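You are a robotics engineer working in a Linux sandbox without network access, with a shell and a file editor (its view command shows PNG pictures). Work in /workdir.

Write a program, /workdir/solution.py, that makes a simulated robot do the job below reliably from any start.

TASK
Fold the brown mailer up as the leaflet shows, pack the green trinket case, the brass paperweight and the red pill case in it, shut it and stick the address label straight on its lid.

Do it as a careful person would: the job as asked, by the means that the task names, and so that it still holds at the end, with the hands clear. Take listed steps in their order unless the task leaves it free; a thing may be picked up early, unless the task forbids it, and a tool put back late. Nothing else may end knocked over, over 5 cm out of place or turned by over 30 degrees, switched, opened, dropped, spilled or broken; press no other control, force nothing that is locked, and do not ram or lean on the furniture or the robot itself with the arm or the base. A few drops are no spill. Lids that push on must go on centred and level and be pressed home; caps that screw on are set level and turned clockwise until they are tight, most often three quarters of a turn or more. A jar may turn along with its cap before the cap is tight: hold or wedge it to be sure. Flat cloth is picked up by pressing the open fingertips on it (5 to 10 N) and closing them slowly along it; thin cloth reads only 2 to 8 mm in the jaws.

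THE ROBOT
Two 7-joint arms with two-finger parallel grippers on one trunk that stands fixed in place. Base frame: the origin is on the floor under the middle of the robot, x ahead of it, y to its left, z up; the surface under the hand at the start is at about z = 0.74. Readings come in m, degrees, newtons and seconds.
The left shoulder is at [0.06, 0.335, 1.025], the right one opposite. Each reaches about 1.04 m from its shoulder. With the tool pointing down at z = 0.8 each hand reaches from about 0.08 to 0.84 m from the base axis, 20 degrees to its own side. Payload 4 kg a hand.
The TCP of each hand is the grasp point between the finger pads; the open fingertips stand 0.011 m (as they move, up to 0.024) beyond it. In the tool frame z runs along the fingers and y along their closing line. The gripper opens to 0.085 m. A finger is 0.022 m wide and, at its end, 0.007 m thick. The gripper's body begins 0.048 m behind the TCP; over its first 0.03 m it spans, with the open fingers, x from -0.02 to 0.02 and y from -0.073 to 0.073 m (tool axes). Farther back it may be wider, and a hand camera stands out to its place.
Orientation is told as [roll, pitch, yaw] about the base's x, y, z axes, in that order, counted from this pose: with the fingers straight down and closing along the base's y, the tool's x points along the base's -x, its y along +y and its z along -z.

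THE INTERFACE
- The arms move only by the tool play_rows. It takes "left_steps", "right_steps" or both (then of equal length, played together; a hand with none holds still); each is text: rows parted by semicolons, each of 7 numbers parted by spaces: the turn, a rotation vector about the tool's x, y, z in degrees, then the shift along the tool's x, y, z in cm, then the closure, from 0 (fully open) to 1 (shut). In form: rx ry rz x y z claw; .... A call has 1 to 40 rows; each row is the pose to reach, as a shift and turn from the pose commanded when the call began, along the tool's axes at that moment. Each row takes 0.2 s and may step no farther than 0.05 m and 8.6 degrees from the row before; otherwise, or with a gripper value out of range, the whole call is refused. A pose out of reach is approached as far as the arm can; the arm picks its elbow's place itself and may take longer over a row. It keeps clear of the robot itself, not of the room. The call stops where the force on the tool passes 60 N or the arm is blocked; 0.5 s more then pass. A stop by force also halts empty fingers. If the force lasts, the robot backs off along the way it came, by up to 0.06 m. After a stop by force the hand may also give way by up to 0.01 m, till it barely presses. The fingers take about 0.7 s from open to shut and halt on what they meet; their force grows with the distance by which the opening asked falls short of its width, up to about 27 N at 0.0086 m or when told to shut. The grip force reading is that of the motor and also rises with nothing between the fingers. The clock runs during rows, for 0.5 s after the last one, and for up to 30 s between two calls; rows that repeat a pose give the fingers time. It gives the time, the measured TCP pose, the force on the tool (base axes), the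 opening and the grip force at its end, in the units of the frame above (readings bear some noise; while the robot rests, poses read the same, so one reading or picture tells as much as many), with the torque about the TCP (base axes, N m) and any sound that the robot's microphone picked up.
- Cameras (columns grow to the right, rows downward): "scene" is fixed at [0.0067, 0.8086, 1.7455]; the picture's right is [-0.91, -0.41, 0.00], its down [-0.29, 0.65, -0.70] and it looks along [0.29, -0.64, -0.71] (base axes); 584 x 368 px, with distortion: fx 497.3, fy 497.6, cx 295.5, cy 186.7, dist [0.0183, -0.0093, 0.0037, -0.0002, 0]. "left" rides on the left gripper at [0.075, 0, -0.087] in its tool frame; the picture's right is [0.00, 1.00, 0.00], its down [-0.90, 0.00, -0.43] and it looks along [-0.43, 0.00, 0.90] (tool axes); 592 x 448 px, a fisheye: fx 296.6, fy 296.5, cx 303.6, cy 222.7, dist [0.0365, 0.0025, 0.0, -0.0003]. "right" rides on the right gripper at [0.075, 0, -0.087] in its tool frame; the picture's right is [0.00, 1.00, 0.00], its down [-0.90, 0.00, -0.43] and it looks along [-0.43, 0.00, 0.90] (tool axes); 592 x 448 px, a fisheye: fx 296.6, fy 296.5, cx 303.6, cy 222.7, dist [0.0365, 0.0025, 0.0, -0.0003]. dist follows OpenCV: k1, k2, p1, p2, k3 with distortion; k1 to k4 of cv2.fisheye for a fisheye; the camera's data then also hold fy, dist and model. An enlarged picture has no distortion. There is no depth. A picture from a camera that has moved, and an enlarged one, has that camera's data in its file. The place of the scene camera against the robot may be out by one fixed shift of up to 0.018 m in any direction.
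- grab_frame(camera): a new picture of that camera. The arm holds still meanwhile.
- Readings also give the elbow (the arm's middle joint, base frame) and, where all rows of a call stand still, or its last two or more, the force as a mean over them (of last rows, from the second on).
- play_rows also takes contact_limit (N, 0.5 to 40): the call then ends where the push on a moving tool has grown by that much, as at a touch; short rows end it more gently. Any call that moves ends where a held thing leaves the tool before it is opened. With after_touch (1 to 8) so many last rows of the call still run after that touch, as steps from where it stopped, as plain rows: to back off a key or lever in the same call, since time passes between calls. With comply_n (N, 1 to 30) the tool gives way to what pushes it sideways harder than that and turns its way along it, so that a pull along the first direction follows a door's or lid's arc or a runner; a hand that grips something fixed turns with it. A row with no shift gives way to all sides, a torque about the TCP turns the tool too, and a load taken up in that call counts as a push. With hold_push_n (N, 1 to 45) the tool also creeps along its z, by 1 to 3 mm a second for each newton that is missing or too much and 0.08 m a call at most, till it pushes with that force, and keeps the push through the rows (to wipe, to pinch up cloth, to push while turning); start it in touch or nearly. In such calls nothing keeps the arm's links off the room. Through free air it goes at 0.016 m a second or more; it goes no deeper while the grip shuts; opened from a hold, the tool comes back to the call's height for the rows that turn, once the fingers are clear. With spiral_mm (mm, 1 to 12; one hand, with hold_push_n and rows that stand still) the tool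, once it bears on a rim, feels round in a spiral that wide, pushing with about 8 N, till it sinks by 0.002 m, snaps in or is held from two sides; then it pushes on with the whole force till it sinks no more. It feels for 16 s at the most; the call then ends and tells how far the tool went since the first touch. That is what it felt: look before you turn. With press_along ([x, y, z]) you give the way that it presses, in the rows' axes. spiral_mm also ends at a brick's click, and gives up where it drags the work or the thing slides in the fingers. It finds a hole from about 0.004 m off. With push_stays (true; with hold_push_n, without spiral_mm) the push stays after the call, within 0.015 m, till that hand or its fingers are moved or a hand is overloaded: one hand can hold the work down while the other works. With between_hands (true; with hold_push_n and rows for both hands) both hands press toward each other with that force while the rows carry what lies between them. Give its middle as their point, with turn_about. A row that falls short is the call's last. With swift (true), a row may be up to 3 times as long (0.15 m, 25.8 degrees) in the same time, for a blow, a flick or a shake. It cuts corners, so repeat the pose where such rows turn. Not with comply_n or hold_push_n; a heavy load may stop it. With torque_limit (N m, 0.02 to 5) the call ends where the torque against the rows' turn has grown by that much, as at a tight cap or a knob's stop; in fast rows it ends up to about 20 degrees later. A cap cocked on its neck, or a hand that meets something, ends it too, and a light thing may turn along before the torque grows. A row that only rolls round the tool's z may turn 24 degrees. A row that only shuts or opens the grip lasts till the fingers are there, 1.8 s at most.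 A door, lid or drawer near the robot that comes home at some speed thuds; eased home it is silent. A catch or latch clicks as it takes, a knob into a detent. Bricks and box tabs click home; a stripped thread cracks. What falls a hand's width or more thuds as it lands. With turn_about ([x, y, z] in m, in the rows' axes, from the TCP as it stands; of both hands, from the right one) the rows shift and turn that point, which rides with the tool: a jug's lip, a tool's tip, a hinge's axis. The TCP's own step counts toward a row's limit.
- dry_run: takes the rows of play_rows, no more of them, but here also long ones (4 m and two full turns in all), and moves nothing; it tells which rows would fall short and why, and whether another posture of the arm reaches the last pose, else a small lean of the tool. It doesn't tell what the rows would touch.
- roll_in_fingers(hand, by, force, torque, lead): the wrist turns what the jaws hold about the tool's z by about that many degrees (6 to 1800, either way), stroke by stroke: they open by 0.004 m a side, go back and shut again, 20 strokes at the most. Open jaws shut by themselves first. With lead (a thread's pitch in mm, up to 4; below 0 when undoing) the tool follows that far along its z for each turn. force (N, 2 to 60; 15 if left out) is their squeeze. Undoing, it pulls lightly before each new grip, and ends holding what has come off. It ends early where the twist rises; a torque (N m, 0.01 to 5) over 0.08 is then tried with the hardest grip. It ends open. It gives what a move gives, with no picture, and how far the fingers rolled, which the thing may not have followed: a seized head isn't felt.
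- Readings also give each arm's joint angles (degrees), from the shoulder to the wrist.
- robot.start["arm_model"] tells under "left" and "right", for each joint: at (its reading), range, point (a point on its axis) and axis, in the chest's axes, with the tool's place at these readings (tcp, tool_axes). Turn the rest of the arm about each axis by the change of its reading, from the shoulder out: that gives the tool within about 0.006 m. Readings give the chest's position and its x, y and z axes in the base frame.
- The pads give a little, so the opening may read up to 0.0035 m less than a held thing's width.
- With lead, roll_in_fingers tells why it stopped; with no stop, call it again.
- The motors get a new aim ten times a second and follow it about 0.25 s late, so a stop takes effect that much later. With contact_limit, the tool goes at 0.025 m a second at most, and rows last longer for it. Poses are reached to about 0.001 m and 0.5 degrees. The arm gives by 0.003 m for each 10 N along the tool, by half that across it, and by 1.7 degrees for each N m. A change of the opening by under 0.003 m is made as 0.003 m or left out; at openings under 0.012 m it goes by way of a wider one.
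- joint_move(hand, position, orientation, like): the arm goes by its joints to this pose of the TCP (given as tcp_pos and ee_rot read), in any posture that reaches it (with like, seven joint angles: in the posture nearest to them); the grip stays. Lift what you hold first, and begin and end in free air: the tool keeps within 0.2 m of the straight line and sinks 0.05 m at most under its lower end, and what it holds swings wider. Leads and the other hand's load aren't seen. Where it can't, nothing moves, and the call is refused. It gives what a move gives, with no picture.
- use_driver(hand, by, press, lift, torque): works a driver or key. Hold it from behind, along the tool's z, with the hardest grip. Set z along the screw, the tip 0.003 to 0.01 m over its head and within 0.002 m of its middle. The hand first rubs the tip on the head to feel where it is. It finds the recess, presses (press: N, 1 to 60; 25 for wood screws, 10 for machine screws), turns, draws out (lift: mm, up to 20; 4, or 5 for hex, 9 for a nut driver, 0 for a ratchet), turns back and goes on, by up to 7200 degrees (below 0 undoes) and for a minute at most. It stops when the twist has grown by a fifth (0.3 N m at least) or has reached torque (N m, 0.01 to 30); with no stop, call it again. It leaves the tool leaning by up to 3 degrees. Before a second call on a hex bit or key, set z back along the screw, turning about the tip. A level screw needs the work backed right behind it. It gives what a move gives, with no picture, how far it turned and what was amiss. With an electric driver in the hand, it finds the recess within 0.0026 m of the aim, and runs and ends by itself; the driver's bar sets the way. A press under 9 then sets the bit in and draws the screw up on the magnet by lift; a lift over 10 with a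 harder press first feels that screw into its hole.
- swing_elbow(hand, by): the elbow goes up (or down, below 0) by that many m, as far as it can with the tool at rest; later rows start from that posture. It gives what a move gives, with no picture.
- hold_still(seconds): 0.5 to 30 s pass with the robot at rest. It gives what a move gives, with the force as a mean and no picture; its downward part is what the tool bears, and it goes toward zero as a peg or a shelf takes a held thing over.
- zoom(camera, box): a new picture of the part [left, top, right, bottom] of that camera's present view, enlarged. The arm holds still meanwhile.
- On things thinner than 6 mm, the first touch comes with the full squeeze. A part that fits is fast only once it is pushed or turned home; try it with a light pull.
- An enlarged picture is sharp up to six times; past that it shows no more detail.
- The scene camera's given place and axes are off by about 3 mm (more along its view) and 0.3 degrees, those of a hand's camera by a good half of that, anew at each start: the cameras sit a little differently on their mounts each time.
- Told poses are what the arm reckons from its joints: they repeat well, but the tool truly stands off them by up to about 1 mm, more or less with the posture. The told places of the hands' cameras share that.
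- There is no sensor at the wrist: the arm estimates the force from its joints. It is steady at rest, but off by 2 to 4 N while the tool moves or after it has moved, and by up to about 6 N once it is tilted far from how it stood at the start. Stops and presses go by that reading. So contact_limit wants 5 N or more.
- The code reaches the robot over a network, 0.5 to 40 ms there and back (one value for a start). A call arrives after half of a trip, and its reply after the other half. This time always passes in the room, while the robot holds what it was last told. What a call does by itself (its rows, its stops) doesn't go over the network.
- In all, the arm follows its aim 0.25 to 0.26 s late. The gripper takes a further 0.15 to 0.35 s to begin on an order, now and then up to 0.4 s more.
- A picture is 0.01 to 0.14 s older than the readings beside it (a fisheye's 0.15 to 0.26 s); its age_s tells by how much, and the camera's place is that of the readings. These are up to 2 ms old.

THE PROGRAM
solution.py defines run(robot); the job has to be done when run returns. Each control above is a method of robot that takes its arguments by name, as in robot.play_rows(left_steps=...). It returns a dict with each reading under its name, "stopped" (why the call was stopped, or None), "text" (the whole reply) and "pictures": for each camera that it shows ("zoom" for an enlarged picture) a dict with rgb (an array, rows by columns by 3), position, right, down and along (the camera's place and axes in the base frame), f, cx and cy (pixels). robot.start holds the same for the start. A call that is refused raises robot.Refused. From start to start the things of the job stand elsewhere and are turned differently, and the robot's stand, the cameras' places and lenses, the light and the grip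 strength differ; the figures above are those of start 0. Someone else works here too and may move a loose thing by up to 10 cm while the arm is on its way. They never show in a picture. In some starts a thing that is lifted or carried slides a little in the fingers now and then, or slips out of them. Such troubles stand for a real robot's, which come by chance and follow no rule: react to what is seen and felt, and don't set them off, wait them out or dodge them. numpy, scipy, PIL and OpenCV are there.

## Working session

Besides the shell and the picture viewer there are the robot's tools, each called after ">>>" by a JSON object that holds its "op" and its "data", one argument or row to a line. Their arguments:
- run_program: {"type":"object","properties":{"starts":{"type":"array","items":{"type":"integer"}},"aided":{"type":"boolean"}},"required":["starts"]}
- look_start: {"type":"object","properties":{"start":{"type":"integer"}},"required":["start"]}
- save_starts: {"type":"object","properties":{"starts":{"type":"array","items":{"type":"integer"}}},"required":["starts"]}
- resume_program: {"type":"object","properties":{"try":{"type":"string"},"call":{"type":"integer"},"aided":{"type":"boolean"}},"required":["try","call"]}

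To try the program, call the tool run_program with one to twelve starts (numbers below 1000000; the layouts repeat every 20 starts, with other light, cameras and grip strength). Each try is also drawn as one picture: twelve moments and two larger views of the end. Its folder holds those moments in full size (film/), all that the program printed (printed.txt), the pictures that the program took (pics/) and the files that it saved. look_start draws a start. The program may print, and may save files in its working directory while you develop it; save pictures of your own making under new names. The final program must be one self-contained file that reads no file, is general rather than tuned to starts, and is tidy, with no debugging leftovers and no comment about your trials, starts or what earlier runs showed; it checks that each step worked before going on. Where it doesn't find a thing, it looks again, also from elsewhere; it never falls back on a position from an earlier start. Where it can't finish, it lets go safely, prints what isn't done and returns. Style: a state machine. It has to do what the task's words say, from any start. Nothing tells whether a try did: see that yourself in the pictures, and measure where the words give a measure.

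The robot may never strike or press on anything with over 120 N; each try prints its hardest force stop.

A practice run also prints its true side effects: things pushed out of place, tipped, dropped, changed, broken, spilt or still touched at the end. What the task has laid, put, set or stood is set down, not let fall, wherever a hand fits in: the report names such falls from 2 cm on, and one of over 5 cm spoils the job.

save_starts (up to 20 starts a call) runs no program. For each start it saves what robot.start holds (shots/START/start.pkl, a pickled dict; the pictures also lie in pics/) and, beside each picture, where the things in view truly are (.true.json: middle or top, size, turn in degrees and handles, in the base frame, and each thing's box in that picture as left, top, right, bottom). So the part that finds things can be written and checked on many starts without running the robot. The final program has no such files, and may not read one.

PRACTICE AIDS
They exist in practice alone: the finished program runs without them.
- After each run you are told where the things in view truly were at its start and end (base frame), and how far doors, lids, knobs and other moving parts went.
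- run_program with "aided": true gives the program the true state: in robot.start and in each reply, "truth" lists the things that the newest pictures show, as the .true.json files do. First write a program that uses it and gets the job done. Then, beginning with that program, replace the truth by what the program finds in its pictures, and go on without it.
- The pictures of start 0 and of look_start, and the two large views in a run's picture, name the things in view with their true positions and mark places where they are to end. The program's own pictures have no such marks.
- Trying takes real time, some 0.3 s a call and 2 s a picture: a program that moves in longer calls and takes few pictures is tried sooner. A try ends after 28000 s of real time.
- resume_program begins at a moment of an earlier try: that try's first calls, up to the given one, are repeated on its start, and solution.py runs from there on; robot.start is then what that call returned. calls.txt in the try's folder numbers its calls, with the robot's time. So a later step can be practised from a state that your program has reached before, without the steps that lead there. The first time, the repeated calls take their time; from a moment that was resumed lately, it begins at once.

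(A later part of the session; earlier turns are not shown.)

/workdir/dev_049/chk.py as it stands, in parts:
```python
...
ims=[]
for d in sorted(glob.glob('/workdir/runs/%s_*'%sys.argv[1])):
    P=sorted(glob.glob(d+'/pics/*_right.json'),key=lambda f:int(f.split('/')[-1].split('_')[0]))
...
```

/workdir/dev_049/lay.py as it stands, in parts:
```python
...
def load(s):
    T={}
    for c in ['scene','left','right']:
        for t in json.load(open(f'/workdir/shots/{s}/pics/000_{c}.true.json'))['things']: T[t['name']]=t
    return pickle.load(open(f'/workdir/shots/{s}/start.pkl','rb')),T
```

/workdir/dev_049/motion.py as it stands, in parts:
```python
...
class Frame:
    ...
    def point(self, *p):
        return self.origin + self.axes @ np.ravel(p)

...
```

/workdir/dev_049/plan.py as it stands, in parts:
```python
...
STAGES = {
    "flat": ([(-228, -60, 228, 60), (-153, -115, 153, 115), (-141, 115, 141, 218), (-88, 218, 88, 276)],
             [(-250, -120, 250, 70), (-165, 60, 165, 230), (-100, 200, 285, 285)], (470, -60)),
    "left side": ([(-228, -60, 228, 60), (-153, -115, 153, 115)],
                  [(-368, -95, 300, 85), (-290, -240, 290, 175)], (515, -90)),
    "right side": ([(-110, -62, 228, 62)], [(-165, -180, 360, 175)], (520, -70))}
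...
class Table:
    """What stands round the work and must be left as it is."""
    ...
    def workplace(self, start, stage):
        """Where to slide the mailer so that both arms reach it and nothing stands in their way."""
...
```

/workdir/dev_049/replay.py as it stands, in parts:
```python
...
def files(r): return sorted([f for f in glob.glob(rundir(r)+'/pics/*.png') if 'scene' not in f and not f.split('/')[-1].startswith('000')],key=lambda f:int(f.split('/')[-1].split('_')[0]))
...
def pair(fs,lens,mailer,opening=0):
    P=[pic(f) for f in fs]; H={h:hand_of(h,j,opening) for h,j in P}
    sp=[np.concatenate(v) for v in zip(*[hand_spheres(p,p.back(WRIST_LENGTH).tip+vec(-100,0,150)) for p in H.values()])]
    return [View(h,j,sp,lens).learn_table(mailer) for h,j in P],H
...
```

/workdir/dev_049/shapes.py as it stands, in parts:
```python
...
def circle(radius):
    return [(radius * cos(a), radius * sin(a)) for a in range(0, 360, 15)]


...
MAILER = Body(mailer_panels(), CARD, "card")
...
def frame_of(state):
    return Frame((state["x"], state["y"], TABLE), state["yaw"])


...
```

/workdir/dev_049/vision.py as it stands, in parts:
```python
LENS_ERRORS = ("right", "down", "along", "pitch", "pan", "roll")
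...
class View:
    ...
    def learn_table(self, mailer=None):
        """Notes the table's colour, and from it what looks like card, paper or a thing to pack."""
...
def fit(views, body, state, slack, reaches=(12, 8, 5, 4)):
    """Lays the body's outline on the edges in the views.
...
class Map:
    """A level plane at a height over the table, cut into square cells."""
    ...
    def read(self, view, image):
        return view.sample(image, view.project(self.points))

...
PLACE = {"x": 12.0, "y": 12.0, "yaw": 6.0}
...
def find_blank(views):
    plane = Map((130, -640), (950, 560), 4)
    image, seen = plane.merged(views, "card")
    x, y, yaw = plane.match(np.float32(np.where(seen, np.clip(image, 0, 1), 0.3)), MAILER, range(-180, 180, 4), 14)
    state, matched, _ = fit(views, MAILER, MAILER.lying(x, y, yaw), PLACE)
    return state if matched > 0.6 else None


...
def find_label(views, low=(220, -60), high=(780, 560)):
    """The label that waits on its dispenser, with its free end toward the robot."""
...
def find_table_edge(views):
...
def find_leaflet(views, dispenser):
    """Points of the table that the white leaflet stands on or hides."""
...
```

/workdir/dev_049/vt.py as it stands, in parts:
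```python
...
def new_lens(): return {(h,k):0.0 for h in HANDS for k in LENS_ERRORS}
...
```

View /workdir/runs/050_start132/film.png

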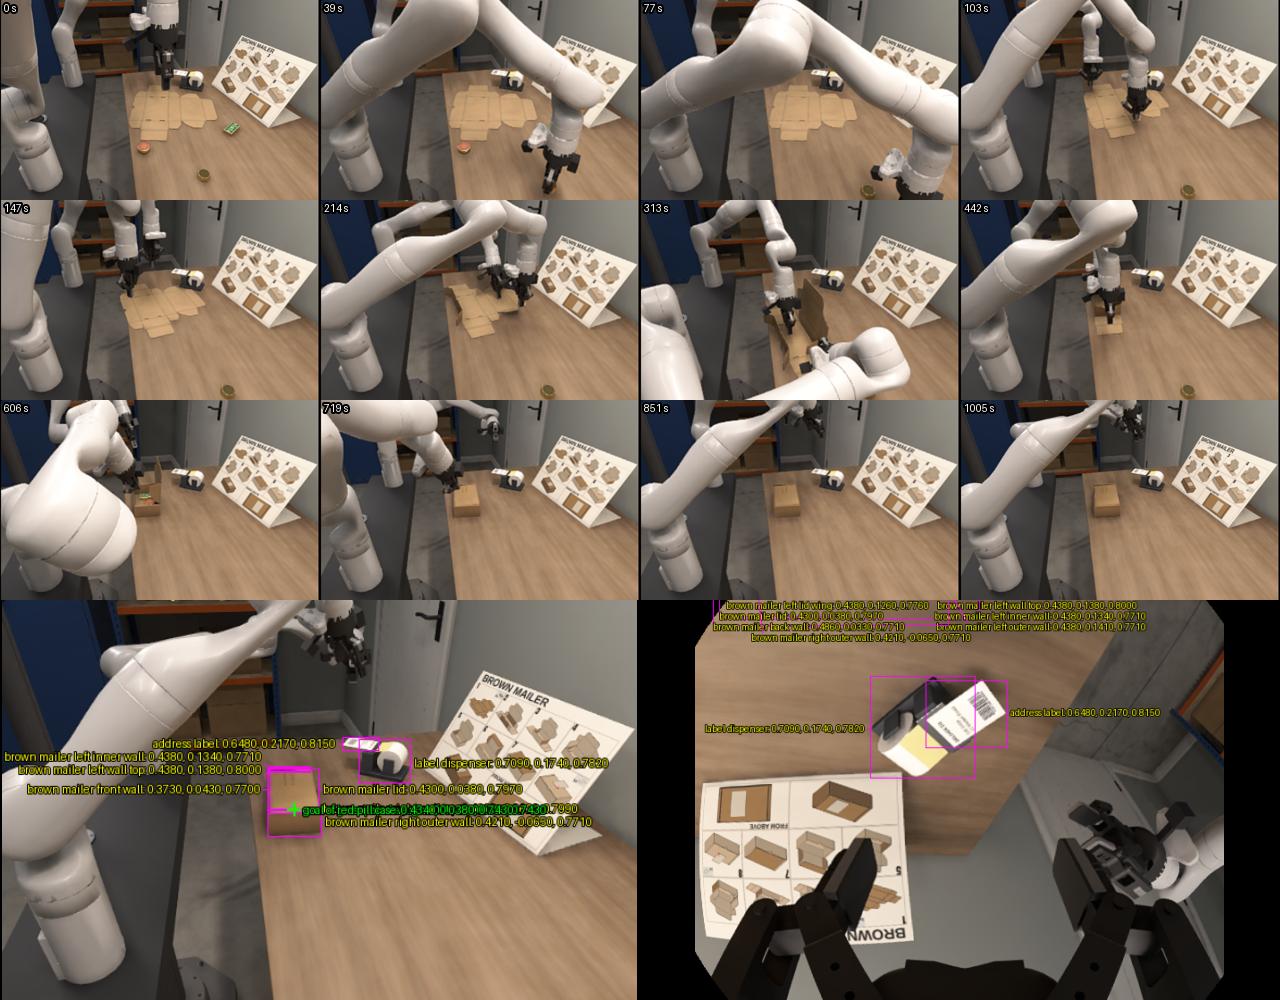

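```bash
cd /workdir && sed -n 134,165p dev/job.py; grep -n "^def find_label" -B1 -A62 dev/vision.py; sed -n 183,222p dev/vision.py
```

```text
    def survey(self):
        self.untwist(100)
        views = self.look_from_above(430, 220, 340, 10)
        blank = find_blank(views)
        if blank is None:
            views += self.look_from_above(520, 260, 330, 40)
            blank = find_blank(views)
        if blank is None:
            raise Trouble("the flat mailer is not in sight")
        for inward in (10, 95):
            views += self.look_from_above(min(max(blank["x"] + 90, 470), 610), 185, 200, inward, blank["y"])
        errors = {name: 2.5 if name[1] in LENS_ERRORS[:3] else 0.3 for name in self.lens}
        self.lens.update(dict.fromkeys(self.lens, 0.0))
        blank, matched, _ = fit([v.learn_table(blank) for v in views], MAILER, blank, {**PLACE, **errors})
        label, edge = find_label(views[:2] + views[-2:]), find_table_edge(views)
        if matched < 0.8 or label is None:
            raise Trouble("the mailer and the label are not both in sight")
        self.mailer, self.box = blank, frame_of(blank)
        self.table = Table(200.0 if edge is None else edge, frame_of(label),
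                           find_leaflet(views, frame_of(label).point(0, 60, 0)))
        self.items = find_items(views, {}, ITEM_SIZE)

    def sight_items(self):
        """Notes the items that the right hand sees on the table, and returns them."""
        wanted = [n for n in ITEM_SIZE if n not in self.items and n not in self.packed]
        found = find_items(self.views(["right"]), {**self.lost, **self.items}, wanted)
        found = {n: p for n, p in found.items()
                 if n not in self.packed and clearance(self.box, [INSIDE], p.origin)[0] > 0}
        self.items.update(found)
        self.lost = {n: p for n, p in self.lost.items() if n not in found}
        return found

287-
288:def find_label(views, low=(220, -60), high=(780, 560)):
289-    """The label that waits on its dispenser, with its free end toward the robot."""
290-    plane = Map(low, high, 3, LABEL_HEIGHT)
291-    found = []
292-    for view in views:
293-        image, seen = plane.merged([view], "paper")
294-        image = cv2.morphologyEx(np.clip(image, 0, 1), cv2.MORPH_CLOSE, np.ones((3, 3)))
295-        x, y, yaw = plane.match(np.float32(np.where(seen, image, 0.4)), LABEL, range(-170, -5, 6), 9)
296-        state, matched, doubt = fit([view], LABEL, LABEL.lying(x, y, yaw, LABEL_HEIGHT), PLACE, (6, 4, 4))
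297-        if matched > 0.7 and max(doubt.values()) < 2.5:
298-            found.append((doubt["yaw"] / matched ** 2, state))
299-    return min(found, key=lambda f: f[0])[1] if found else None
300-
301-
302-def find_table_edge(views):
303-    plane = Map((150, -560), (450, 380), 3)
304-    steps = []
305-    for view in views:
306-        warmth = plane.read(view, view.relative[..., 0] + view.relative[..., 1])
307-        seen = plane.read(view, view.open) > 0
308-        step = np.clip(warmth[:, 3:] - warmth[:, :-3], -0.3, 0.3)
309-        steps.append(np.where(seen[:, 3:] & seen[:, :-3], step, 0))
310-    profile = np.vstack(steps).mean(0)
311-    return plane.place((profile.argmax() + 1.5, 0))[0] if profile.max() > 0.04 else None
312-
313-
314-def find_leaflet(views, dispenser):
315-    """Points of the table that the white leaflet stands on or hides."""
316-    plane = Map((560, -640), (960, 560), 8)
317-    points = []
318-    for view in views:
319-        white = (plane.read(view, view.signs["paper"]) > 0.7) & (plane.read(view, view.open) > 0)
320-        white &= np.linalg.norm(plane.points - dispenser, axis=2) > 130
321-        count, parts, sizes, _ = cv2.connectedComponentsWithStats(np.uint8(white))
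322-        large = [i for i in range(1, count) if sizes[i, cv2.CC_STAT_AREA] * plane.cell ** 2 > 5000]
323-        points.append(plane.points[np.isin(parts, large)])
324-    return np.vstack(points)
325-
326-
327-def touching_items(patch, plane, eye):
328-    """The outlines of the items that make up a patch, if it is one of two or three items."""
329-    cells = cv2.findNonZero(patch)
330-    slant = (plane.place(cells.mean((0, 1))) - eye[:2]) / (eye[2] - TABLE) * ITEM_HEIGHT / 2 / plane.cell
331-    flanks = cv2.line(np.zeros((41, 41), np.uint8), *(tuple(np.int32(np.round(20 + k * slant))) for k in (-1, 1)), 1)
332-    patch = cv2.erode(patch, flanks)
333-    area, pieces = patch.sum() * plane.cell ** 2, []
334-    if area < 2400 or (np.sort(cv2.minAreaRect(cv2.findNonZero(patch))[1]) * plane.cell < (58, 84)).all():
335-        return []
336-    for name in (GREEN, BRASS, BRASS) if area > 3400 else (BRASS, BRASS):
337-        place = plane.match(np.float32(patch), ITEM_BODY[name], range(0, 180, 3 if name == GREEN else 180), 6)
338-        piece = plane.footprint(ITEM_BODY[name], *place)
339-        if patch[piece > 0].mean() > (0.85 if name == GREEN else 0.65):
340-            patch[piece > 0] = 0
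341-            pieces += cv2.findContours(piece, cv2.RETR_EXTERNAL, cv2.CHAIN_APPROX_NONE)[0]
342-    return pieces if len(pieces) > 1 and patch.sum() * plane.cell ** 2 < 0.2 * area else []
343-
344-
345-def outlines(mask, doubtful, plane, eye):
346-    """The outline of each patch of the mask, or of the items in it where several touch each other."""
347-    for contour in cv2.findContours(mask, cv2.RETR_EXTERNAL, cv2.CHAIN_APPROX_NONE)[0]:
348-        pieces = []
349-        if 2900 < cv2.contourArea(contour) * plane.cell ** 2 < 9000:
350-            patch = cv2.drawContours(np.zeros_like(mask), [contour], 0, 1, -1)
class Map:
    """A level plane at a height over the table, cut into square cells."""

    def __init__(self, low, high, cell, height=0.0):
        self.low, self.cell = np.array(low, float), cell
        xs, ys = (np.arange(a, b, cell, dtype=float) for a, b in zip(low, high))
        self.points = np.stack(np.meshgrid(xs, ys, [TABLE + height]), -1)[:, :, 0]

    def read(self, view, image):
        return view.sample(image, view.project(self.points))

    def merged(self, views, sign):
        """The mean of a sign over the views that show each cell, and which cells are shown at all."""
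        seen = [self.read(v, v.open) for v in views]
        total = sum(self.read(v, v.signs[sign]) * s for v, s in zip(views, seen))
        return np.float32(total / np.maximum(sum(seen), 1)), sum(seen) > 0

    def place(self, cell):
        return self.low + self.cell * np.asarray(cell, float)

    def footprint(self, body, x, y, yaw):
        cells = [np.int32(np.round((ring[:, :2] - self.low) / self.cell)) for ring in body.rings(body.lying(x, y, yaw))]
        return cv2.fillPoly(np.zeros(self.points.shape[:2], np.uint8), cells, 1)

    def match(self, image, body, yaws, band):
        """Where the flat body stands out most from a band around it."""
        size = int((np.linalg.norm(body.points, axis=1).max() + band) / self.cell) + 2
        kernel = cv2.getStructuringElement(cv2.MORPH_ELLIPSE, (2 * round(band / self.cell) + 1,) * 2)
        padded = cv2.copyMakeBorder(image, *[size] * 4, cv2.BORDER_CONSTANT)
        best = (-np.inf,)
        for yaw in yaws:
            mask = np.zeros((2 * size + 1,) * 2, np.float32)
            for ring in body.rings(body.lying(0, 0, yaw)):
                cv2.fillPoly(mask, [np.int32(np.round(ring[:, :2] / self.cell + size))], 1)
            inner, outer = mask - cv2.erode(mask, kernel), cv2.dilate(mask, kernel) - mask
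            template = inner / inner.sum() - outer / outer.sum()
            _, score, _, cell = cv2.minMaxLoc(cv2.matchTemplate(padded, template, cv2.TM_CCORR))
            best = max(best, (score, *self.place(cell), yaw))
        return best[1:]
```

```bash
cd /workdir && cat > dev/surv.py <<'E'
"""surv.py RUN... : replays the survey and shows the table that the planner believed"""
exec(open('/workdir/dev/replay.py').read())
def table_of(r):
    F=files(r); lens=new_lens(); V=sum((pair(F[i:i+2],lens,None,85)[0] for i in (0,2,4)),[])
    b=find_blank(V[:2]); errors={n:2.5 if n[1] in LENS_ERRORS[:3] else 0.3 for n in lens}
    b,m,_=fit([v.learn_table(b) for v in V],MAILER,b,{**PLACE,**errors})
    label,edge=find_label(V[:2]+V[-2:]),find_table_edge(V)
    return V,b,Table(edge or 200.,frame_of(label),find_leaflet(V,frame_of(label).point(0,60,0)))
def plan_of(T,b):
    p=[frame_of(b)]
    for s in STAGES: p.append(T.workplace(p[-1],s))
    return [(round(q.origin[0]),round(q.origin[1]),round(q.yaw)) for q in p]
if __name__=='__main__':
  ims=[]
  for r in sys.argv[1:]:
    V,b,T=table_of(r); L=T.leaflet
    print(r,'edge %.0f'%T.edge,'label',np.round(T.label.origin[:2]),round(T.label.yaw),'leaflet n',len(L),'xmin',L[:,0].min(initial=9999),plan_of(T,b))
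    plane=Map((560,-640),(960,560),4)
    for v in V:
        im=np.uint8(plane.read(v,v.rgb) if hasattr(v,'rgb') else np.dstack([np.clip(plane.read(v,v.signs['paper']),0,1)*255]*3)).copy()
        im[plane.read(v,v.open)==0]=(60,0,0)
        for q in find_leaflet([v],T.label.point(0,60,0)): cv2.circle(im,tuple(np.int32((q[:2]-plane.low)/4)),0,(0,0,255))
        ims.append(im[::-1])
  cv2.imwrite('/workdir/v.png',cv2.resize(np.hstack(ims),None,fx=1.3,fy=1.3))
E
python3 dev/surv.py 050_132 043_112; sed -n 8,62p dev/vision.py; python3 - <<'E'
import cv2,glob,numpy as np
F=sorted([f for f in glob.glob('/workdir/runs/050_start132/pics/*.png') if 'scene' not in f and '/000' not in f],key=lambda f:int(f.split('/')[-1].split('_')[0]))[:6]
ims=[cv2.resize(cv2.imread(f),None,fx=.7,fy=.7,interpolation=cv2.INTER_AREA) for f in F]
a=np.vstack([np.hstack(ims[0::2]),np.hstack(ims[1::2])]); v=cv2.imread('/workdir/v.png'); v=cv2.resize(v,(a.shape[1],v.shape[0]*a.shape[1]//v.shape[1]))
cv2.imwrite('/workdir/v.png',np.vstack([a,v]))
E
```

```text
050_132 edge 332 label [643. 204.] -119 leaflet n 605 xmin 584.0 [(473, -5, -103), (470, 10, -80), (430, -210, -80), (430, 40, -94)]
043_112 edge 332 label [642. 205.] -119 leaflet n 513 xmin 808.0 [(473, -4, -103), (480, -60, -87), (510, -150, -87), (520, -70, -87)]
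    half, tip = max(pose.opening, 0.0) / 2, finger_reach(max(pose.opening, 0.0))
    balls = [(0, 0, -78, 40), (0, 0, -130, 48), (-44, 0, -102, 30),
             (80, 0, -97, 32), (58, -22, -160, 38), (58, 22, -160, 38)]
    for s in (-1, 1):
        balls += [(0, s * (half + 5), tip - d, 14) for d in (6, 18, 30)]
        balls += [(0, s * (half + 16), tip - 47, 20), (0, s * (half / 2 + 36), -55, 23),
                  (0, s * (half / 3 + 42), -76, 25)]
    balls += [(0, 0, -d, 50) for d in (180, 220, 265, WRIST_LENGTH)]
    balls = np.array(balls, float)
    centres = pose.tcp + balls[:, :3] @ pose.axes.T
    return np.vstack([centres, np.linspace(centres[-1], elbow, 8)]), np.concatenate([balls[:, 3], np.full(8, 55.0)])


class View:
    """A picture of a hand's fisheye camera, with the parts that the robot itself hides."""

    def __init__(self, hand, picture, spheres, lens):
        self.hand, self.lens = hand, lens
        self.told_place = 1000 * np.array(picture["position"], float)
        self.told_axes = np.column_stack([unit(picture[k]) for k in ("right", "down", "along")])
        self.focal, self.middle = vec(picture["f"], picture["fy"]), vec(picture["cx"], picture["cy"])
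        self.distortion = np.concatenate([np.array(picture["dist"][:4], float)[::-1], [1.0]])
        red, green, blue = cv2.split(np.log(cv2.GaussianBlur(np.asarray(picture["rgb"], np.float32), (0, 0), 0.8) + 4))
        self.colour = cv2.merge([red - green, green - blue, green])
        self.open = self.unhidden(*spheres)
        self.signs = {}

    def camera(self, lens=None):
        error = np.array([(lens or self.lens)[self.hand, k] for k in LENS_ERRORS])
        return self.told_place + self.told_axes @ error[:3], self.told_axes @ cv2.Rodrigues(np.radians(error[3:]))[0]

    def project(self, points, lens=None):
        place, axes = self.camera(lens)
        rays = (points - place) @ axes
        across = np.hypot(rays[..., 0], rays[..., 1]) + 1e-9
        angle = np.minimum(np.arctan2(across, rays[..., 2]), 1.9)
        bent = angle * np.polyval(self.distortion, angle ** 2)
        return self.middle + self.focal * rays[..., :2] * (bent / across)[..., None]

    def unhidden(self, centres, radii):
        mask = np.zeros(self.colour.shape[:2], np.uint8)
        cv2.circle(mask, tuple(int(v) for v in self.middle), int(1.03 * self.focal[0]), 1, -1)
        place = self.camera()[0]
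        for centre, radius in zip(centres, radii):
            distance = np.linalg.norm(centre - place)
            ray = (centre - place) / distance
            spread = math.asin(min(1.0, radius / distance))
            if distance > 1.15 * radius and math.acos(ray @ self.told_axes[:, 2]) - spread < 1.1:
                axes = aim(ray, self.told_axes[:, 0] + 0.01 * Z)
                rim = ray * math.cos(spread) + np.array(circle(math.sin(spread))) @ axes[:, :2].T
                cv2.fillPoly(mask, [np.int32(self.project(place + rim))], 0)
        return mask

    @staticmethod
    def sample(image, pixels):
```

View /workdir/v.png

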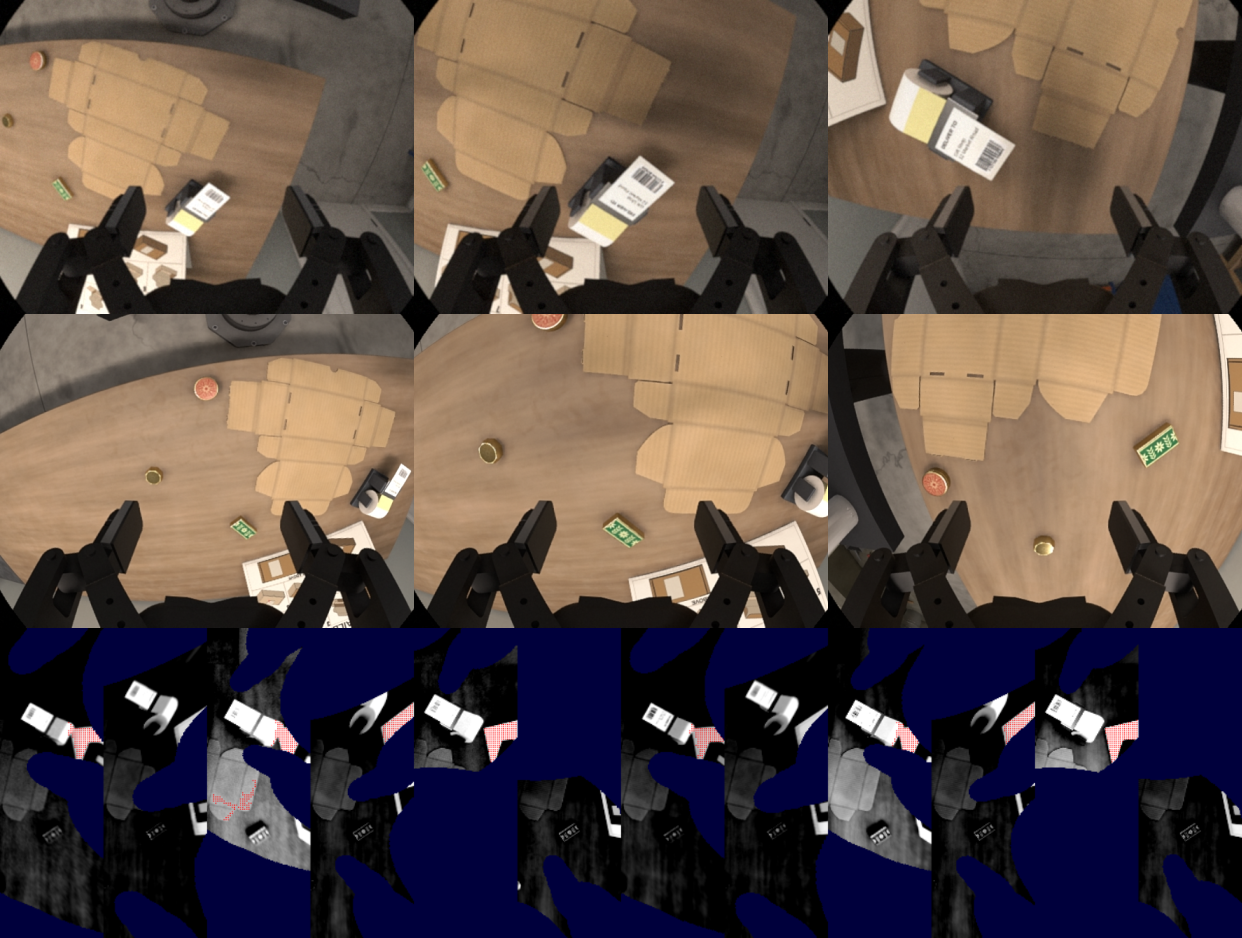

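```bash
cd /workdir; sed -n 62,96p dev/vision.py; cat > /tmp/g.py <<'E'
import sys; sys.argv=sys.argv[:1]; __name__='x'
exec(open('/workdir/dev/surv.py').read())
from multiprocessing import Pool
import os
R_=[d.split('/')[-1].replace('start','') for r in ('039','043','050') for d in sorted(glob.glob('/workdir/runs/%s_*'%r))]
out={}
for r in R_:
    V,b,T=table_of(r); out[r]=(V,b,T.edge,T.label.origin,T.label.yaw,T.leaflet)
    L=T.leaflet
    print(r,'edge %.0f'%T.edge,'n',len(L),'xmin',L[:,0].min(initial=9999),plan_of(T,b)[1:],flush=True)
E
nproc; time python3 /tmp/g.py
```

```text
    def sample(image, pixels):
        flat = np.asarray(pixels, np.float32).reshape(-1, 2)
        padded = np.resize(flat, (len(flat) // 1000 + 1, 1000, 2))
        values = cv2.remap(image, padded, None, cv2.INTER_LINEAR)
        return values.reshape(-1, *image.shape[2:])[:len(flat)].reshape(pixels.shape[:-1] + image.shape[2:])

    def outline(self, body, state):
        """The pixels that the body would cover."""
        mask = np.zeros_like(self.open)
        rings = body.rings(state)
        pixels = np.int32(np.round(16 * self.project(np.vstack(rings))))
        for polygon in np.split(pixels, np.cumsum([len(r) for r in rings[:-1]])):
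            cv2.fillPoly(mask, [polygon], 1, shift=4)
        return mask

    def learn_table(self, mailer=None):
        """Notes the table's colour, and from it what looks like card, paper or a thing to pack."""
        ground = np.stack(np.meshgrid(np.arange(385, 735, 8.0), np.arange(-640, 400, 8.0), [TABLE]), -1).reshape(-1, 3)
        pixels = self.project(ground)
        free = self.open
        if mailer is not None:
            free = free & (1 - cv2.dilate(self.outline(MAILER, mailer), np.ones((9, 9))))
        seen = self.sample(free, pixels) > 0
        if seen.sum() < 40:
            self.open[:] = 0
            seen[:] = True
        colour = self.colour - np.float32(np.median(self.sample(self.colour, pixels[seen]), 0))
        redness, yellowness, light = cv2.split(colour)
        tint = np.hypot(redness, yellowness - np.clip(yellowness, 0, 0.07))
        self.relative = colour
        self.signs = {"card": np.clip((yellowness - 0.5 * redness) / 0.065, -0.5, 1.6),
                      "paper": np.clip((light - yellowness) / 0.7, -0.5, 1.6),
                      "item": np.clip(np.maximum(tint / 0.13, (light - 0.2) / 0.4), 0, 1.2)}
        return self

2
039_100 edge 280 n 2396 xmin 720.0 [(460, -130, -87), (510, -100, -87), (510, -100, -87)]
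039_103 edge 232 n 2514 xmin 704.0 [(450, -170, -87), (510, -130, -87), (520, -70, -87)]
039_105 edge 332 n 562 xmin 824.0 [(480, -60, -87), (520, -120, -87), (520, -70, -87)]
039_106 edge 280 n 1486 xmin 744.0 [(450, -40, -87), (490, -170, -80), (520, -70, -87)]
039_108 edge 278 n 980 xmin 744.0 [(470, -60, -87), (510, -90, -87), (510, -90, -87)]
039_111 edge 328 n 481 xmin 864.0 [(480, -110, -87), (480, -180, -80), (520, -110, -87)]
039_113 edge 332 n 599 xmin 880.0 [(480, -60, -87), (510, -90, -87), (510, -90, -87)]
039_116 edge 280 n 1226 xmin 784.0 [(470, -60, -87), (490, -110, -80), (520, -70, -87)]
039_118 edge 332 n 314 xmin 872.0 [(480, -60, -87), (510, -90, -87), (510, -90, -87)]
039_119 edge 280 n 1810 xmin 736.0 [(470, -80, -94), (490, -180, -80), (520, -70, -87)]
043_101 edge 280 n 1065 xmin 792.0 [(470, -60, -87), (510, -110, -87), (520, -70, -87)]
043_102 edge 280 n 1477 xmin 744.0 [(450, -60, -87), (510, -90, -87), (510, -90, -87)]
043_104 edge 232 n 1824 xmin 768.0 [(470, -60, -87), (510, -90, -87), (510, -90, -87)]
043_107 edge 328 n 1513 xmin 824.0 [(480, -60, -87), (500, -140, -87), (520, -70, -87)]
043_109 edge 328 n 559 xmin 840.0 [(480, -60, -87), (510, -90, -87), (510, -90, -87)]
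043_110 edge 380 n 0 xmin 9999.0 [(470, -60, -87), (490, -170, -87), (520, -70, -87)]
043_112 edge 332 n 513 xmin 808.0 [(480, -60, -87), (510, -150, -87), (520, -70, -87)]
043_114 edge 328 n 914 xmin 784.0 [(480, -60, -87), (510, -90, -87), (510, -90, -87)]
043_115 edge 280 n 1578 xmin 776.0 [(470, -60, -87), (510, -150, -87), (520, -70, -87)]
043_117 edge 280 n 1321 xmin 760.0 [(470, -60, -87), (490, -170, -87), (520, -70, -87)]
050_120 edge 280 n 2259 xmin 720.0 [(450, -60, -87), (510, -100, -87), (510, -100, -87)]
050_121 edge 280 n 1064 xmin 792.0 [(470, -60, -87), (510, -110, -87), (520, -70, -87)]
050_122 edge 280 n 1612 xmin 744.0 [(450, -60, -87), (510, -90, -87), (510, -90, -87)]
050_124 edge 230 n 1791 xmin 768.0 [(470, -60, -87), (510, -90, -87), (510, -90, -87)]
050_127 edge 332 n 1125 xmin 824.0 [(480, -60, -87), (500, -140, -87), (520, -70, -87)]
050_130 edge 380 n 0 xmin 9999.0 [(470, -60, -87), (490, -170, -87), (520, -70, -87)]
050_132 edge 332 n 605 xmin 584.0 [(470, 10, -80), (430, -210, -80), (430, 40, -94)]
050_135 edge 280 n 1324 xmin 776.0 [(470, -60, -87), (520, -150, -87), (520, -70, -87)]
050_137 edge 280 n 1349 xmin 760.0 [(470, -60, -87), (490, -170, -87), (520, -70, -87)]
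050_139 edge 280 n 1529 xmin 736.0 [(470, -80, -94), (490, -180, -80), (520, -70, -87)]
real	2m23.006s
user	2m3.905s
sys	0m17.023s
```

```bash
cd /workdir && cat > /tmp/g.py <<'E'
import sys; sys.argv=sys.argv[:1]; __name__='x'
exec(open('/workdir/dev/surv.py').read())
R_=[d.split('/')[-1].replace('start','') for r in ('039','043','050') for d in sorted(glob.glob('/workdir/runs/%s_*'%r))]
plane = Map((560, -640), (960, 560), 8); out={}
for r in R_:
    V,b,T=table_of(r); L=T.leaflet; rows=[]
    for v in V:
        rows.append(dict(rel=plane.read(v,v.relative),paper=plane.read(v,v.signs['paper']),open=plane.read(v,v.open)))
    out[r]=(rows,b,T.edge,T.label.origin,T.label.yaw,L)
pickle.dump(out,open('/tmp/leaf.pkl','wb'))
E
python3 /tmp/g.py; cat > /tmp/h.py <<'E'
exec(open('/workdir/dev/vt.py').read())
out=pickle.load(open('/tmp/leaf.pkl','rb')); plane = Map((560, -640), (960, 560), 8)
for r,(rows,b,edge,lo,ly,L) in out.items():
    d=Frame(lo,ly).point(0,60,0); W=[];Tb=[]
    for v in rows:
        white=(v['paper']>0.7)&(v['open']>0)&(np.linalg.norm(plane.points-d,axis=2)>130)
        warm=v['rel'][...,0]+v['rel'][...,1]
        W.append(warm[white&(plane.points[...,0]>700)&np.isin(plane.points[...,0]*1e4+plane.points[...,1],L[:,0]*1e4+L[:,1])])
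        near=(v['open']>0)&(plane.points[...,0]<690)&(np.linalg.norm(plane.points-d,axis=2)>170)&(plane.points[...,1]<250)
        Tb.append((np.percentile(v['paper'][near],98),np.percentile(warm[near],2)) if near.sum()>50 else (0,0))
    W=np.concatenate(W); Tb=np.array(Tb)
    print(r,'leaflet warmth',np.round(np.percentile(W,[5,50,90,98]),2) if len(W) else None,'table paper max %.2f warm min %.2f'%(Tb[:,0].max(),Tb[:,1].min()))
E
python3 /tmp/h.py
```

```text
039_100 leaflet warmth [-0.3 -0.3 -0.2 -0.2] table paper max 0.46 warm min -0.26
039_103 leaflet warmth [-0.3 -0.3 -0.3 -0.3] table paper max 0.36 warm min -0.03
039_105 leaflet warmth [-0.4 -0.3 -0.3 -0.3] table paper max 1.02 warm min -0.37
039_106 leaflet warmth [-0.3 -0.3 -0.3 -0.2] table paper max 0.37 warm min -0.23
039_108 leaflet warmth [-0.3 -0.3 -0.3 -0.2] table paper max 0.35 warm min -0.26
039_111 leaflet warmth [-0.3 -0.3 -0.3 -0.2] table paper max 0.68 warm min -0.04
039_113 leaflet warmth [-0.3 -0.2 -0.2 -0.2] table paper max 0.75 warm min -0.13
039_116 leaflet warmth [-0.3 -0.3 -0.3 -0.2] table paper max 0.57 warm min -0.25
039_118 leaflet warmth [-0.4 -0.3 -0.3 -0.2] table paper max 0.66 warm min -0.03
039_119 leaflet warmth [-0.4 -0.3 -0.3 -0.2] table paper max 0.52 warm min -0.30
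043_101 leaflet warmth [-0.3 -0.3 -0.3 -0.2] table paper max 0.46 warm min -0.14
043_102 leaflet warmth [-0.3 -0.3 -0.3 -0.2] table paper max 0.47 warm min -0.03
043_104 leaflet warmth [-0.3 -0.3 -0.3 -0.2] table paper max 0.41 warm min -0.27
043_107 leaflet warmth [-0.3 -0.3 -0.3 -0.2] table paper max 0.57 warm min -0.03
043_109 leaflet warmth [-0.3 -0.3 -0.3 -0.2] table paper max 1.19 warm min -0.37
043_110 leaflet warmth None table paper max 0.58 warm min -0.33
043_112 leaflet warmth [-0.3 -0.3 -0.3 -0.2] table paper max 0.71 warm min -0.03
043_114 leaflet warmth [-0.3 -0.3 -0.3 -0.2] table paper max 0.57 warm min -0.03
043_115 leaflet warmth [-0.3 -0.3 -0.3 -0.2] table paper max 0.49 warm min -0.03
043_117 leaflet warmth [-0.4 -0.3 -0.3 -0.3] table paper max 0.65 warm min -0.04
050_120 leaflet warmth [-0.3 -0.3 -0.3 -0.2] table paper max 0.54 warm min -0.30
050_121 leaflet warmth [-0.4 -0.4 -0.3 -0.3] table paper max 0.43 warm min -0.16
050_122 leaflet warmth [-0.3 -0.3 -0.3 -0.2] table paper max 0.44 warm min -0.03
050_124 leaflet warmth [-0.3 -0.3 -0.3 -0.2] table paper max 0.41 warm min -0.27
050_127 leaflet warmth [-0.3 -0.3 -0.3 -0.2] table paper max 0.65 warm min -0.03
050_130 leaflet warmth None table paper max 0.55 warm min -0.28
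050_132 leaflet warmth [-0.3 -0.3 -0.3  0.1] table paper max 0.73 warm min -0.03
050_135 leaflet warmth [-0.3 -0.3 -0.2 -0.2] table paper max 0.48 warm min -0.04
050_137 leaflet warmth [-0.3 -0.3 -0.3 -0.2] table paper max 0.61 warm min -0.03
050_139 leaflet warmth [-0.4 -0.3 -0.3 -0.2] table paper max 0.48 warm min -0.29
```

```bash
cd /workdir && cat > /tmp/h.py <<'E'
exec(open('/workdir/dev/vt.py').read())
out=pickle.load(open('/tmp/leaf.pkl','rb')); plane = Map((560, -640), (960, 560), 8)
def plan_of(T,b):
    p=[frame_of(b)]
    for s in STAGES: p.append(T.workplace(p[-1],s))
    return [(round(q.origin[0]),round(q.origin[1]),round(q.yaw)) for q in p[1:]]
for r,(rows,b,edge,lo,ly,L) in out.items():
    d=Frame(lo,ly).point(0,60,0); near=[]; found=np.zeros(plane.points.shape[:2],bool); bare=0*found.astype(int); votes=bare.copy()
    for k,v in enumerate(rows):
        warm=v['rel'][...,0]+v['rel'][...,1]
        white=(v['paper']>0.7)&(warm<-0.12)&(v['open']>0)&(np.linalg.norm(plane.points-d,axis=2)>130)
        count,parts,sizes,_=cv2.connectedComponentsWithStats(np.uint8(white))
        for i in range(1,count):
            a=sizes[i,4]*64; P=plane.points[parts==i]
            if a>1000 and P[:,0].min()<700: near.append((k,int(a),int(P[:,0].min()),int(P[:,1].mean())))
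            if a>5000: found|=parts==i
    P=plane.points[found]
    print(r,L[:,0].min(initial=9999),P[:,0].min(initial=9999),near, plan_of(Table(edge,Frame(lo,ly),P),b) if r=='050_132' else '')
E
python3 /tmp/h.py | awk '$2!=$3 || $4!="[]"'
```

```text
039_105 824.0 824.0 [(5, 1920, 560, -320)] 
039_113 880.0 880.0 [(4, 1344, 560, 452), (5, 1344, 600, -256)] 
039_119 736.0 736.0 [(1, 1600, 632, 321)] 
043_101 792.0 792.0 [(4, 1280, 584, 437)] 
043_109 840.0 840.0 [(5, 2624, 600, -253)] 
043_112 808.0 808.0 [(1, 2752, 648, 319)] 
050_121 792.0 792.0 [(2, 1088, 592, 415), (4, 1472, 560, 437)] 
050_132 584.0 808.0 [(1, 2816, 648, 318)] [(480, -60, -87), (510, -150, -87), (520, -70, -87)]
050_139 736.0 736.0 [(1, 1088, 624, 321)] 
```

```bash
cd /workdir && cat > /tmp/h.py <<'E'
exec(open('/workdir/dev/vt.py').read())
out=pickle.load(open('/tmp/leaf.pkl','rb')); plane = Map((560, -640), (960, 560), 8)
def plan_of(T,b):
    p=[frame_of(b)]
    for s in STAGES: p.append(T.workplace(p[-1],s))
    return [(round(q.origin[0]),round(q.origin[1]),round(q.yaw)) for q in p[1:]]
ims=[]
for r,(rows,b,edge,lo,ly,L) in out.items():
    d=Frame(lo,ly).point(0,60,0); near=[]
    seen=[v['open']>0 for v in rows]; votes=[(v['paper']>0.7)&(v['rel'][...,0]+v['rel'][...,1]<-0.12)&s for v,s in zip(rows,seen)]
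    white=(2*np.sum(votes,0)>np.sum(seen,0))&(np.linalg.norm(plane.points-d,axis=2)>130)
    count,parts,sizes,_=cv2.connectedComponentsWithStats(np.uint8(white)); found=np.zeros_like(white)
    for i in range(1,count):
        a=sizes[i,4]*64; P=plane.points[parts==i]
        if a>500 and P[:,0].min()<700: near.append((int(a),int(P[:,0].min()),int(P[:,1].mean())))
        if a>4000: found|=parts==i
    P=plane.points[found]
    A,B=plan_of(Table(edge,Frame(lo,ly),L),b),plan_of(Table(edge,Frame(lo,ly),P),b)
    if A!=B or near or L[:,0].min(initial=9999)!=P[:,0].min(initial=9999): print(r,L[:,0].min(initial=9999),P[:,0].min(initial=9999),near,(A,B) if A!=B else '')
    im=np.zeros(white.shape+(3,),np.uint8); im[np.sum(seen,0)>0]=60
    for q in L: im[int((q[1]+640)/8),int((q[0]-560)/8)]=(0,0,255)
    im[found]=255; im[:,-1]=(255,0,0); ims.append(im[::-1])
cv2.imwrite('/workdir/v.png',cv2.resize(np.vstack([np.hstack(ims[:15]),np.hstack(ims[15:])]),None,fx=1.6,fy=1.6,interpolation=0))
E
python3 /tmp/h.py
```

```text
039_100 720.0 728.0 [] ([(460, -130, -87), (510, -100, -87), (510, -100, -87)], [(450, -60, -87), (510, -100, -87), (510, -100, -87)])
039_106 744.0 744.0 [] ([(450, -40, -87), (490, -170, -80), (520, -70, -87)], [(450, -50, -87), (490, -170, -80), (520, -70, -87)])
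039_108 744.0 760.0 [] 
039_116 784.0 792.0 [] 
039_119 736.0 744.0 [] ([(470, -80, -94), (490, -180, -80), (520, -70, -87)], [(450, -80, -87), (490, -180, -80), (520, -70, -87)])
043_101 792.0 792.0 [(960, 608, 413)] 
043_112 808.0 832.0 [] 
043_117 760.0 768.0 [] 
050_120 720.0 728.0 [] ([(450, -60, -87), (510, -100, -87), (510, -100, -87)], [(460, -70, -87), (510, -100, -87), (510, -100, -87)])
050_121 792.0 800.0 [(1024, 592, 414)] 
050_122 744.0 744.0 [] ([(450, -60, -87), (510, -90, -87), (510, -90, -87)], [(460, -60, -87), (510, -90, -87), (510, -90, -87)])
050_127 824.0 832.0 [] 
050_130 9999.0 944.0 [] 
050_132 584.0 832.0 [] ([(470, 10, -80), (430, -210, -80), (430, 40, -94)], [(480, -60, -87), (510, -150, -87), (520, -70, -87)])
050_137 760.0 768.0 [] 
050_139 736.0 744.0 [] ([(470, -80, -94), (490, -180, -80), (520, -70, -87)], [(450, -70, -87), (490, -180, -80), (520, -70, -87)])
```

View /workdir/v.png

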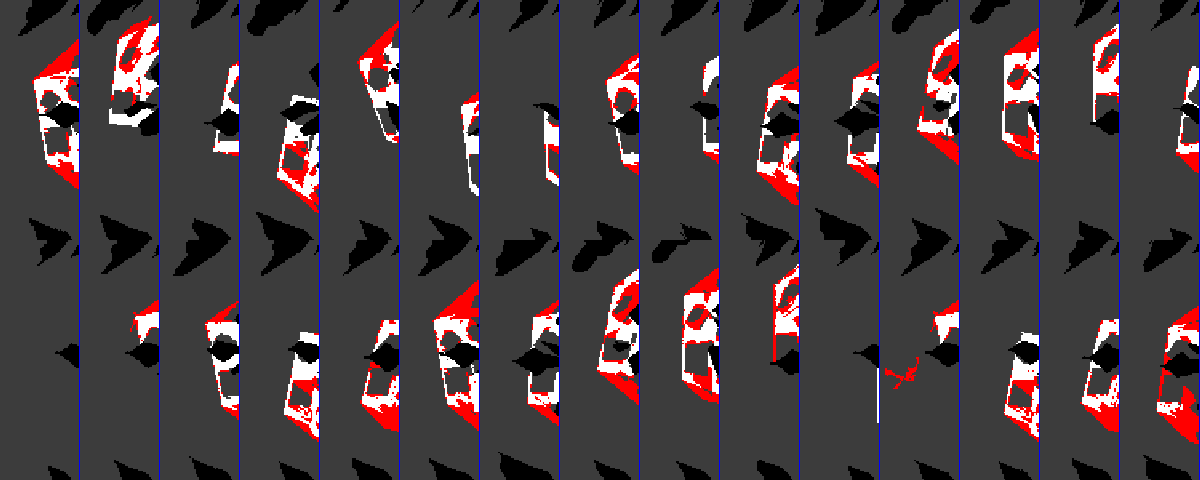

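```bash
cd /workdir && cat > /tmp/h.py <<'E'
exec(open('/workdir/dev/vt.py').read())
out=pickle.load(open('/tmp/leaf.pkl','rb')); plane = Map((560, -640), (960, 560), 8)
true=[];false=[]
for r,(rows,b,edge,lo,ly,L) in out.items():
    d=Frame(lo,ly).point(0,60,0)
    seen=[(v['open']>0)&(np.linalg.norm(plane.points-d,axis=2)>130) for v in rows]; votes=[(v['paper']>0.7)&(v['rel'][...,0]+v['rel'][...,1]<-0.12)&s for v,s in zip(rows,seen)]
    for k,w in enumerate(votes):
        count,parts,sizes,_=cv2.connectedComponentsWithStats(np.uint8(w))
        for i in range(1,count):
            a=sizes[i,4]*64; m=parts==i; P=plane.points[m]
            n=(np.sum(seen,0)[m]-1).sum(); y=(np.sum(votes,0)[m]-1).sum()
            if a>5000: true.append((round(y/max(n,1),2),int(n),r,k,int(a)))
            elif a>1000 and P[:,0].min()<700: false.append((round(y/max(n,1),2),int(n),r,k,int(a)))
print(len(true),[tuple(map(str,t)) for t in sorted(true)[:8]]); print([tuple(map(str,t)) for t in false])
E
python3 /tmp/h.py
```

```text
174 [('0.19', '555', '043_102', '2', '16384'), ('0.2', '537', '050_122', '2', '16192'), ('0.22', '486', '039_108', '1', '22272'), ('0.34', '569', '050_124', '2', '15616'), ('0.35', '341', '043_109', '2', '8896'), ('0.35', '897', '050_139', '2', '19136'), ('0.37', '529', '043_104', '2', '13696'), ('0.37', '832', '043_117', '2', '17408')]
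[('0.01', '90', '039_105', '5', '1920'), ('0.14', '35', '039_113', '4', '1344'), ('0.0', '63', '039_113', '5', '1344'), ('0.0', '27', '039_119', '1', '1600'), ('0.08', '24', '043_101', '4', '1280'), ('0.04', '123', '043_109', '5', '2624'), ('0.0', '86', '043_112', '1', '2752'), ('0.8', '5', '050_121', '2', '1088'), ('0.12', '34', '050_121', '4', '1472'), ('0.0', '86', '050_132', '1', '2816'), ('0.0', '20', '050_139', '1', '1088')]
```

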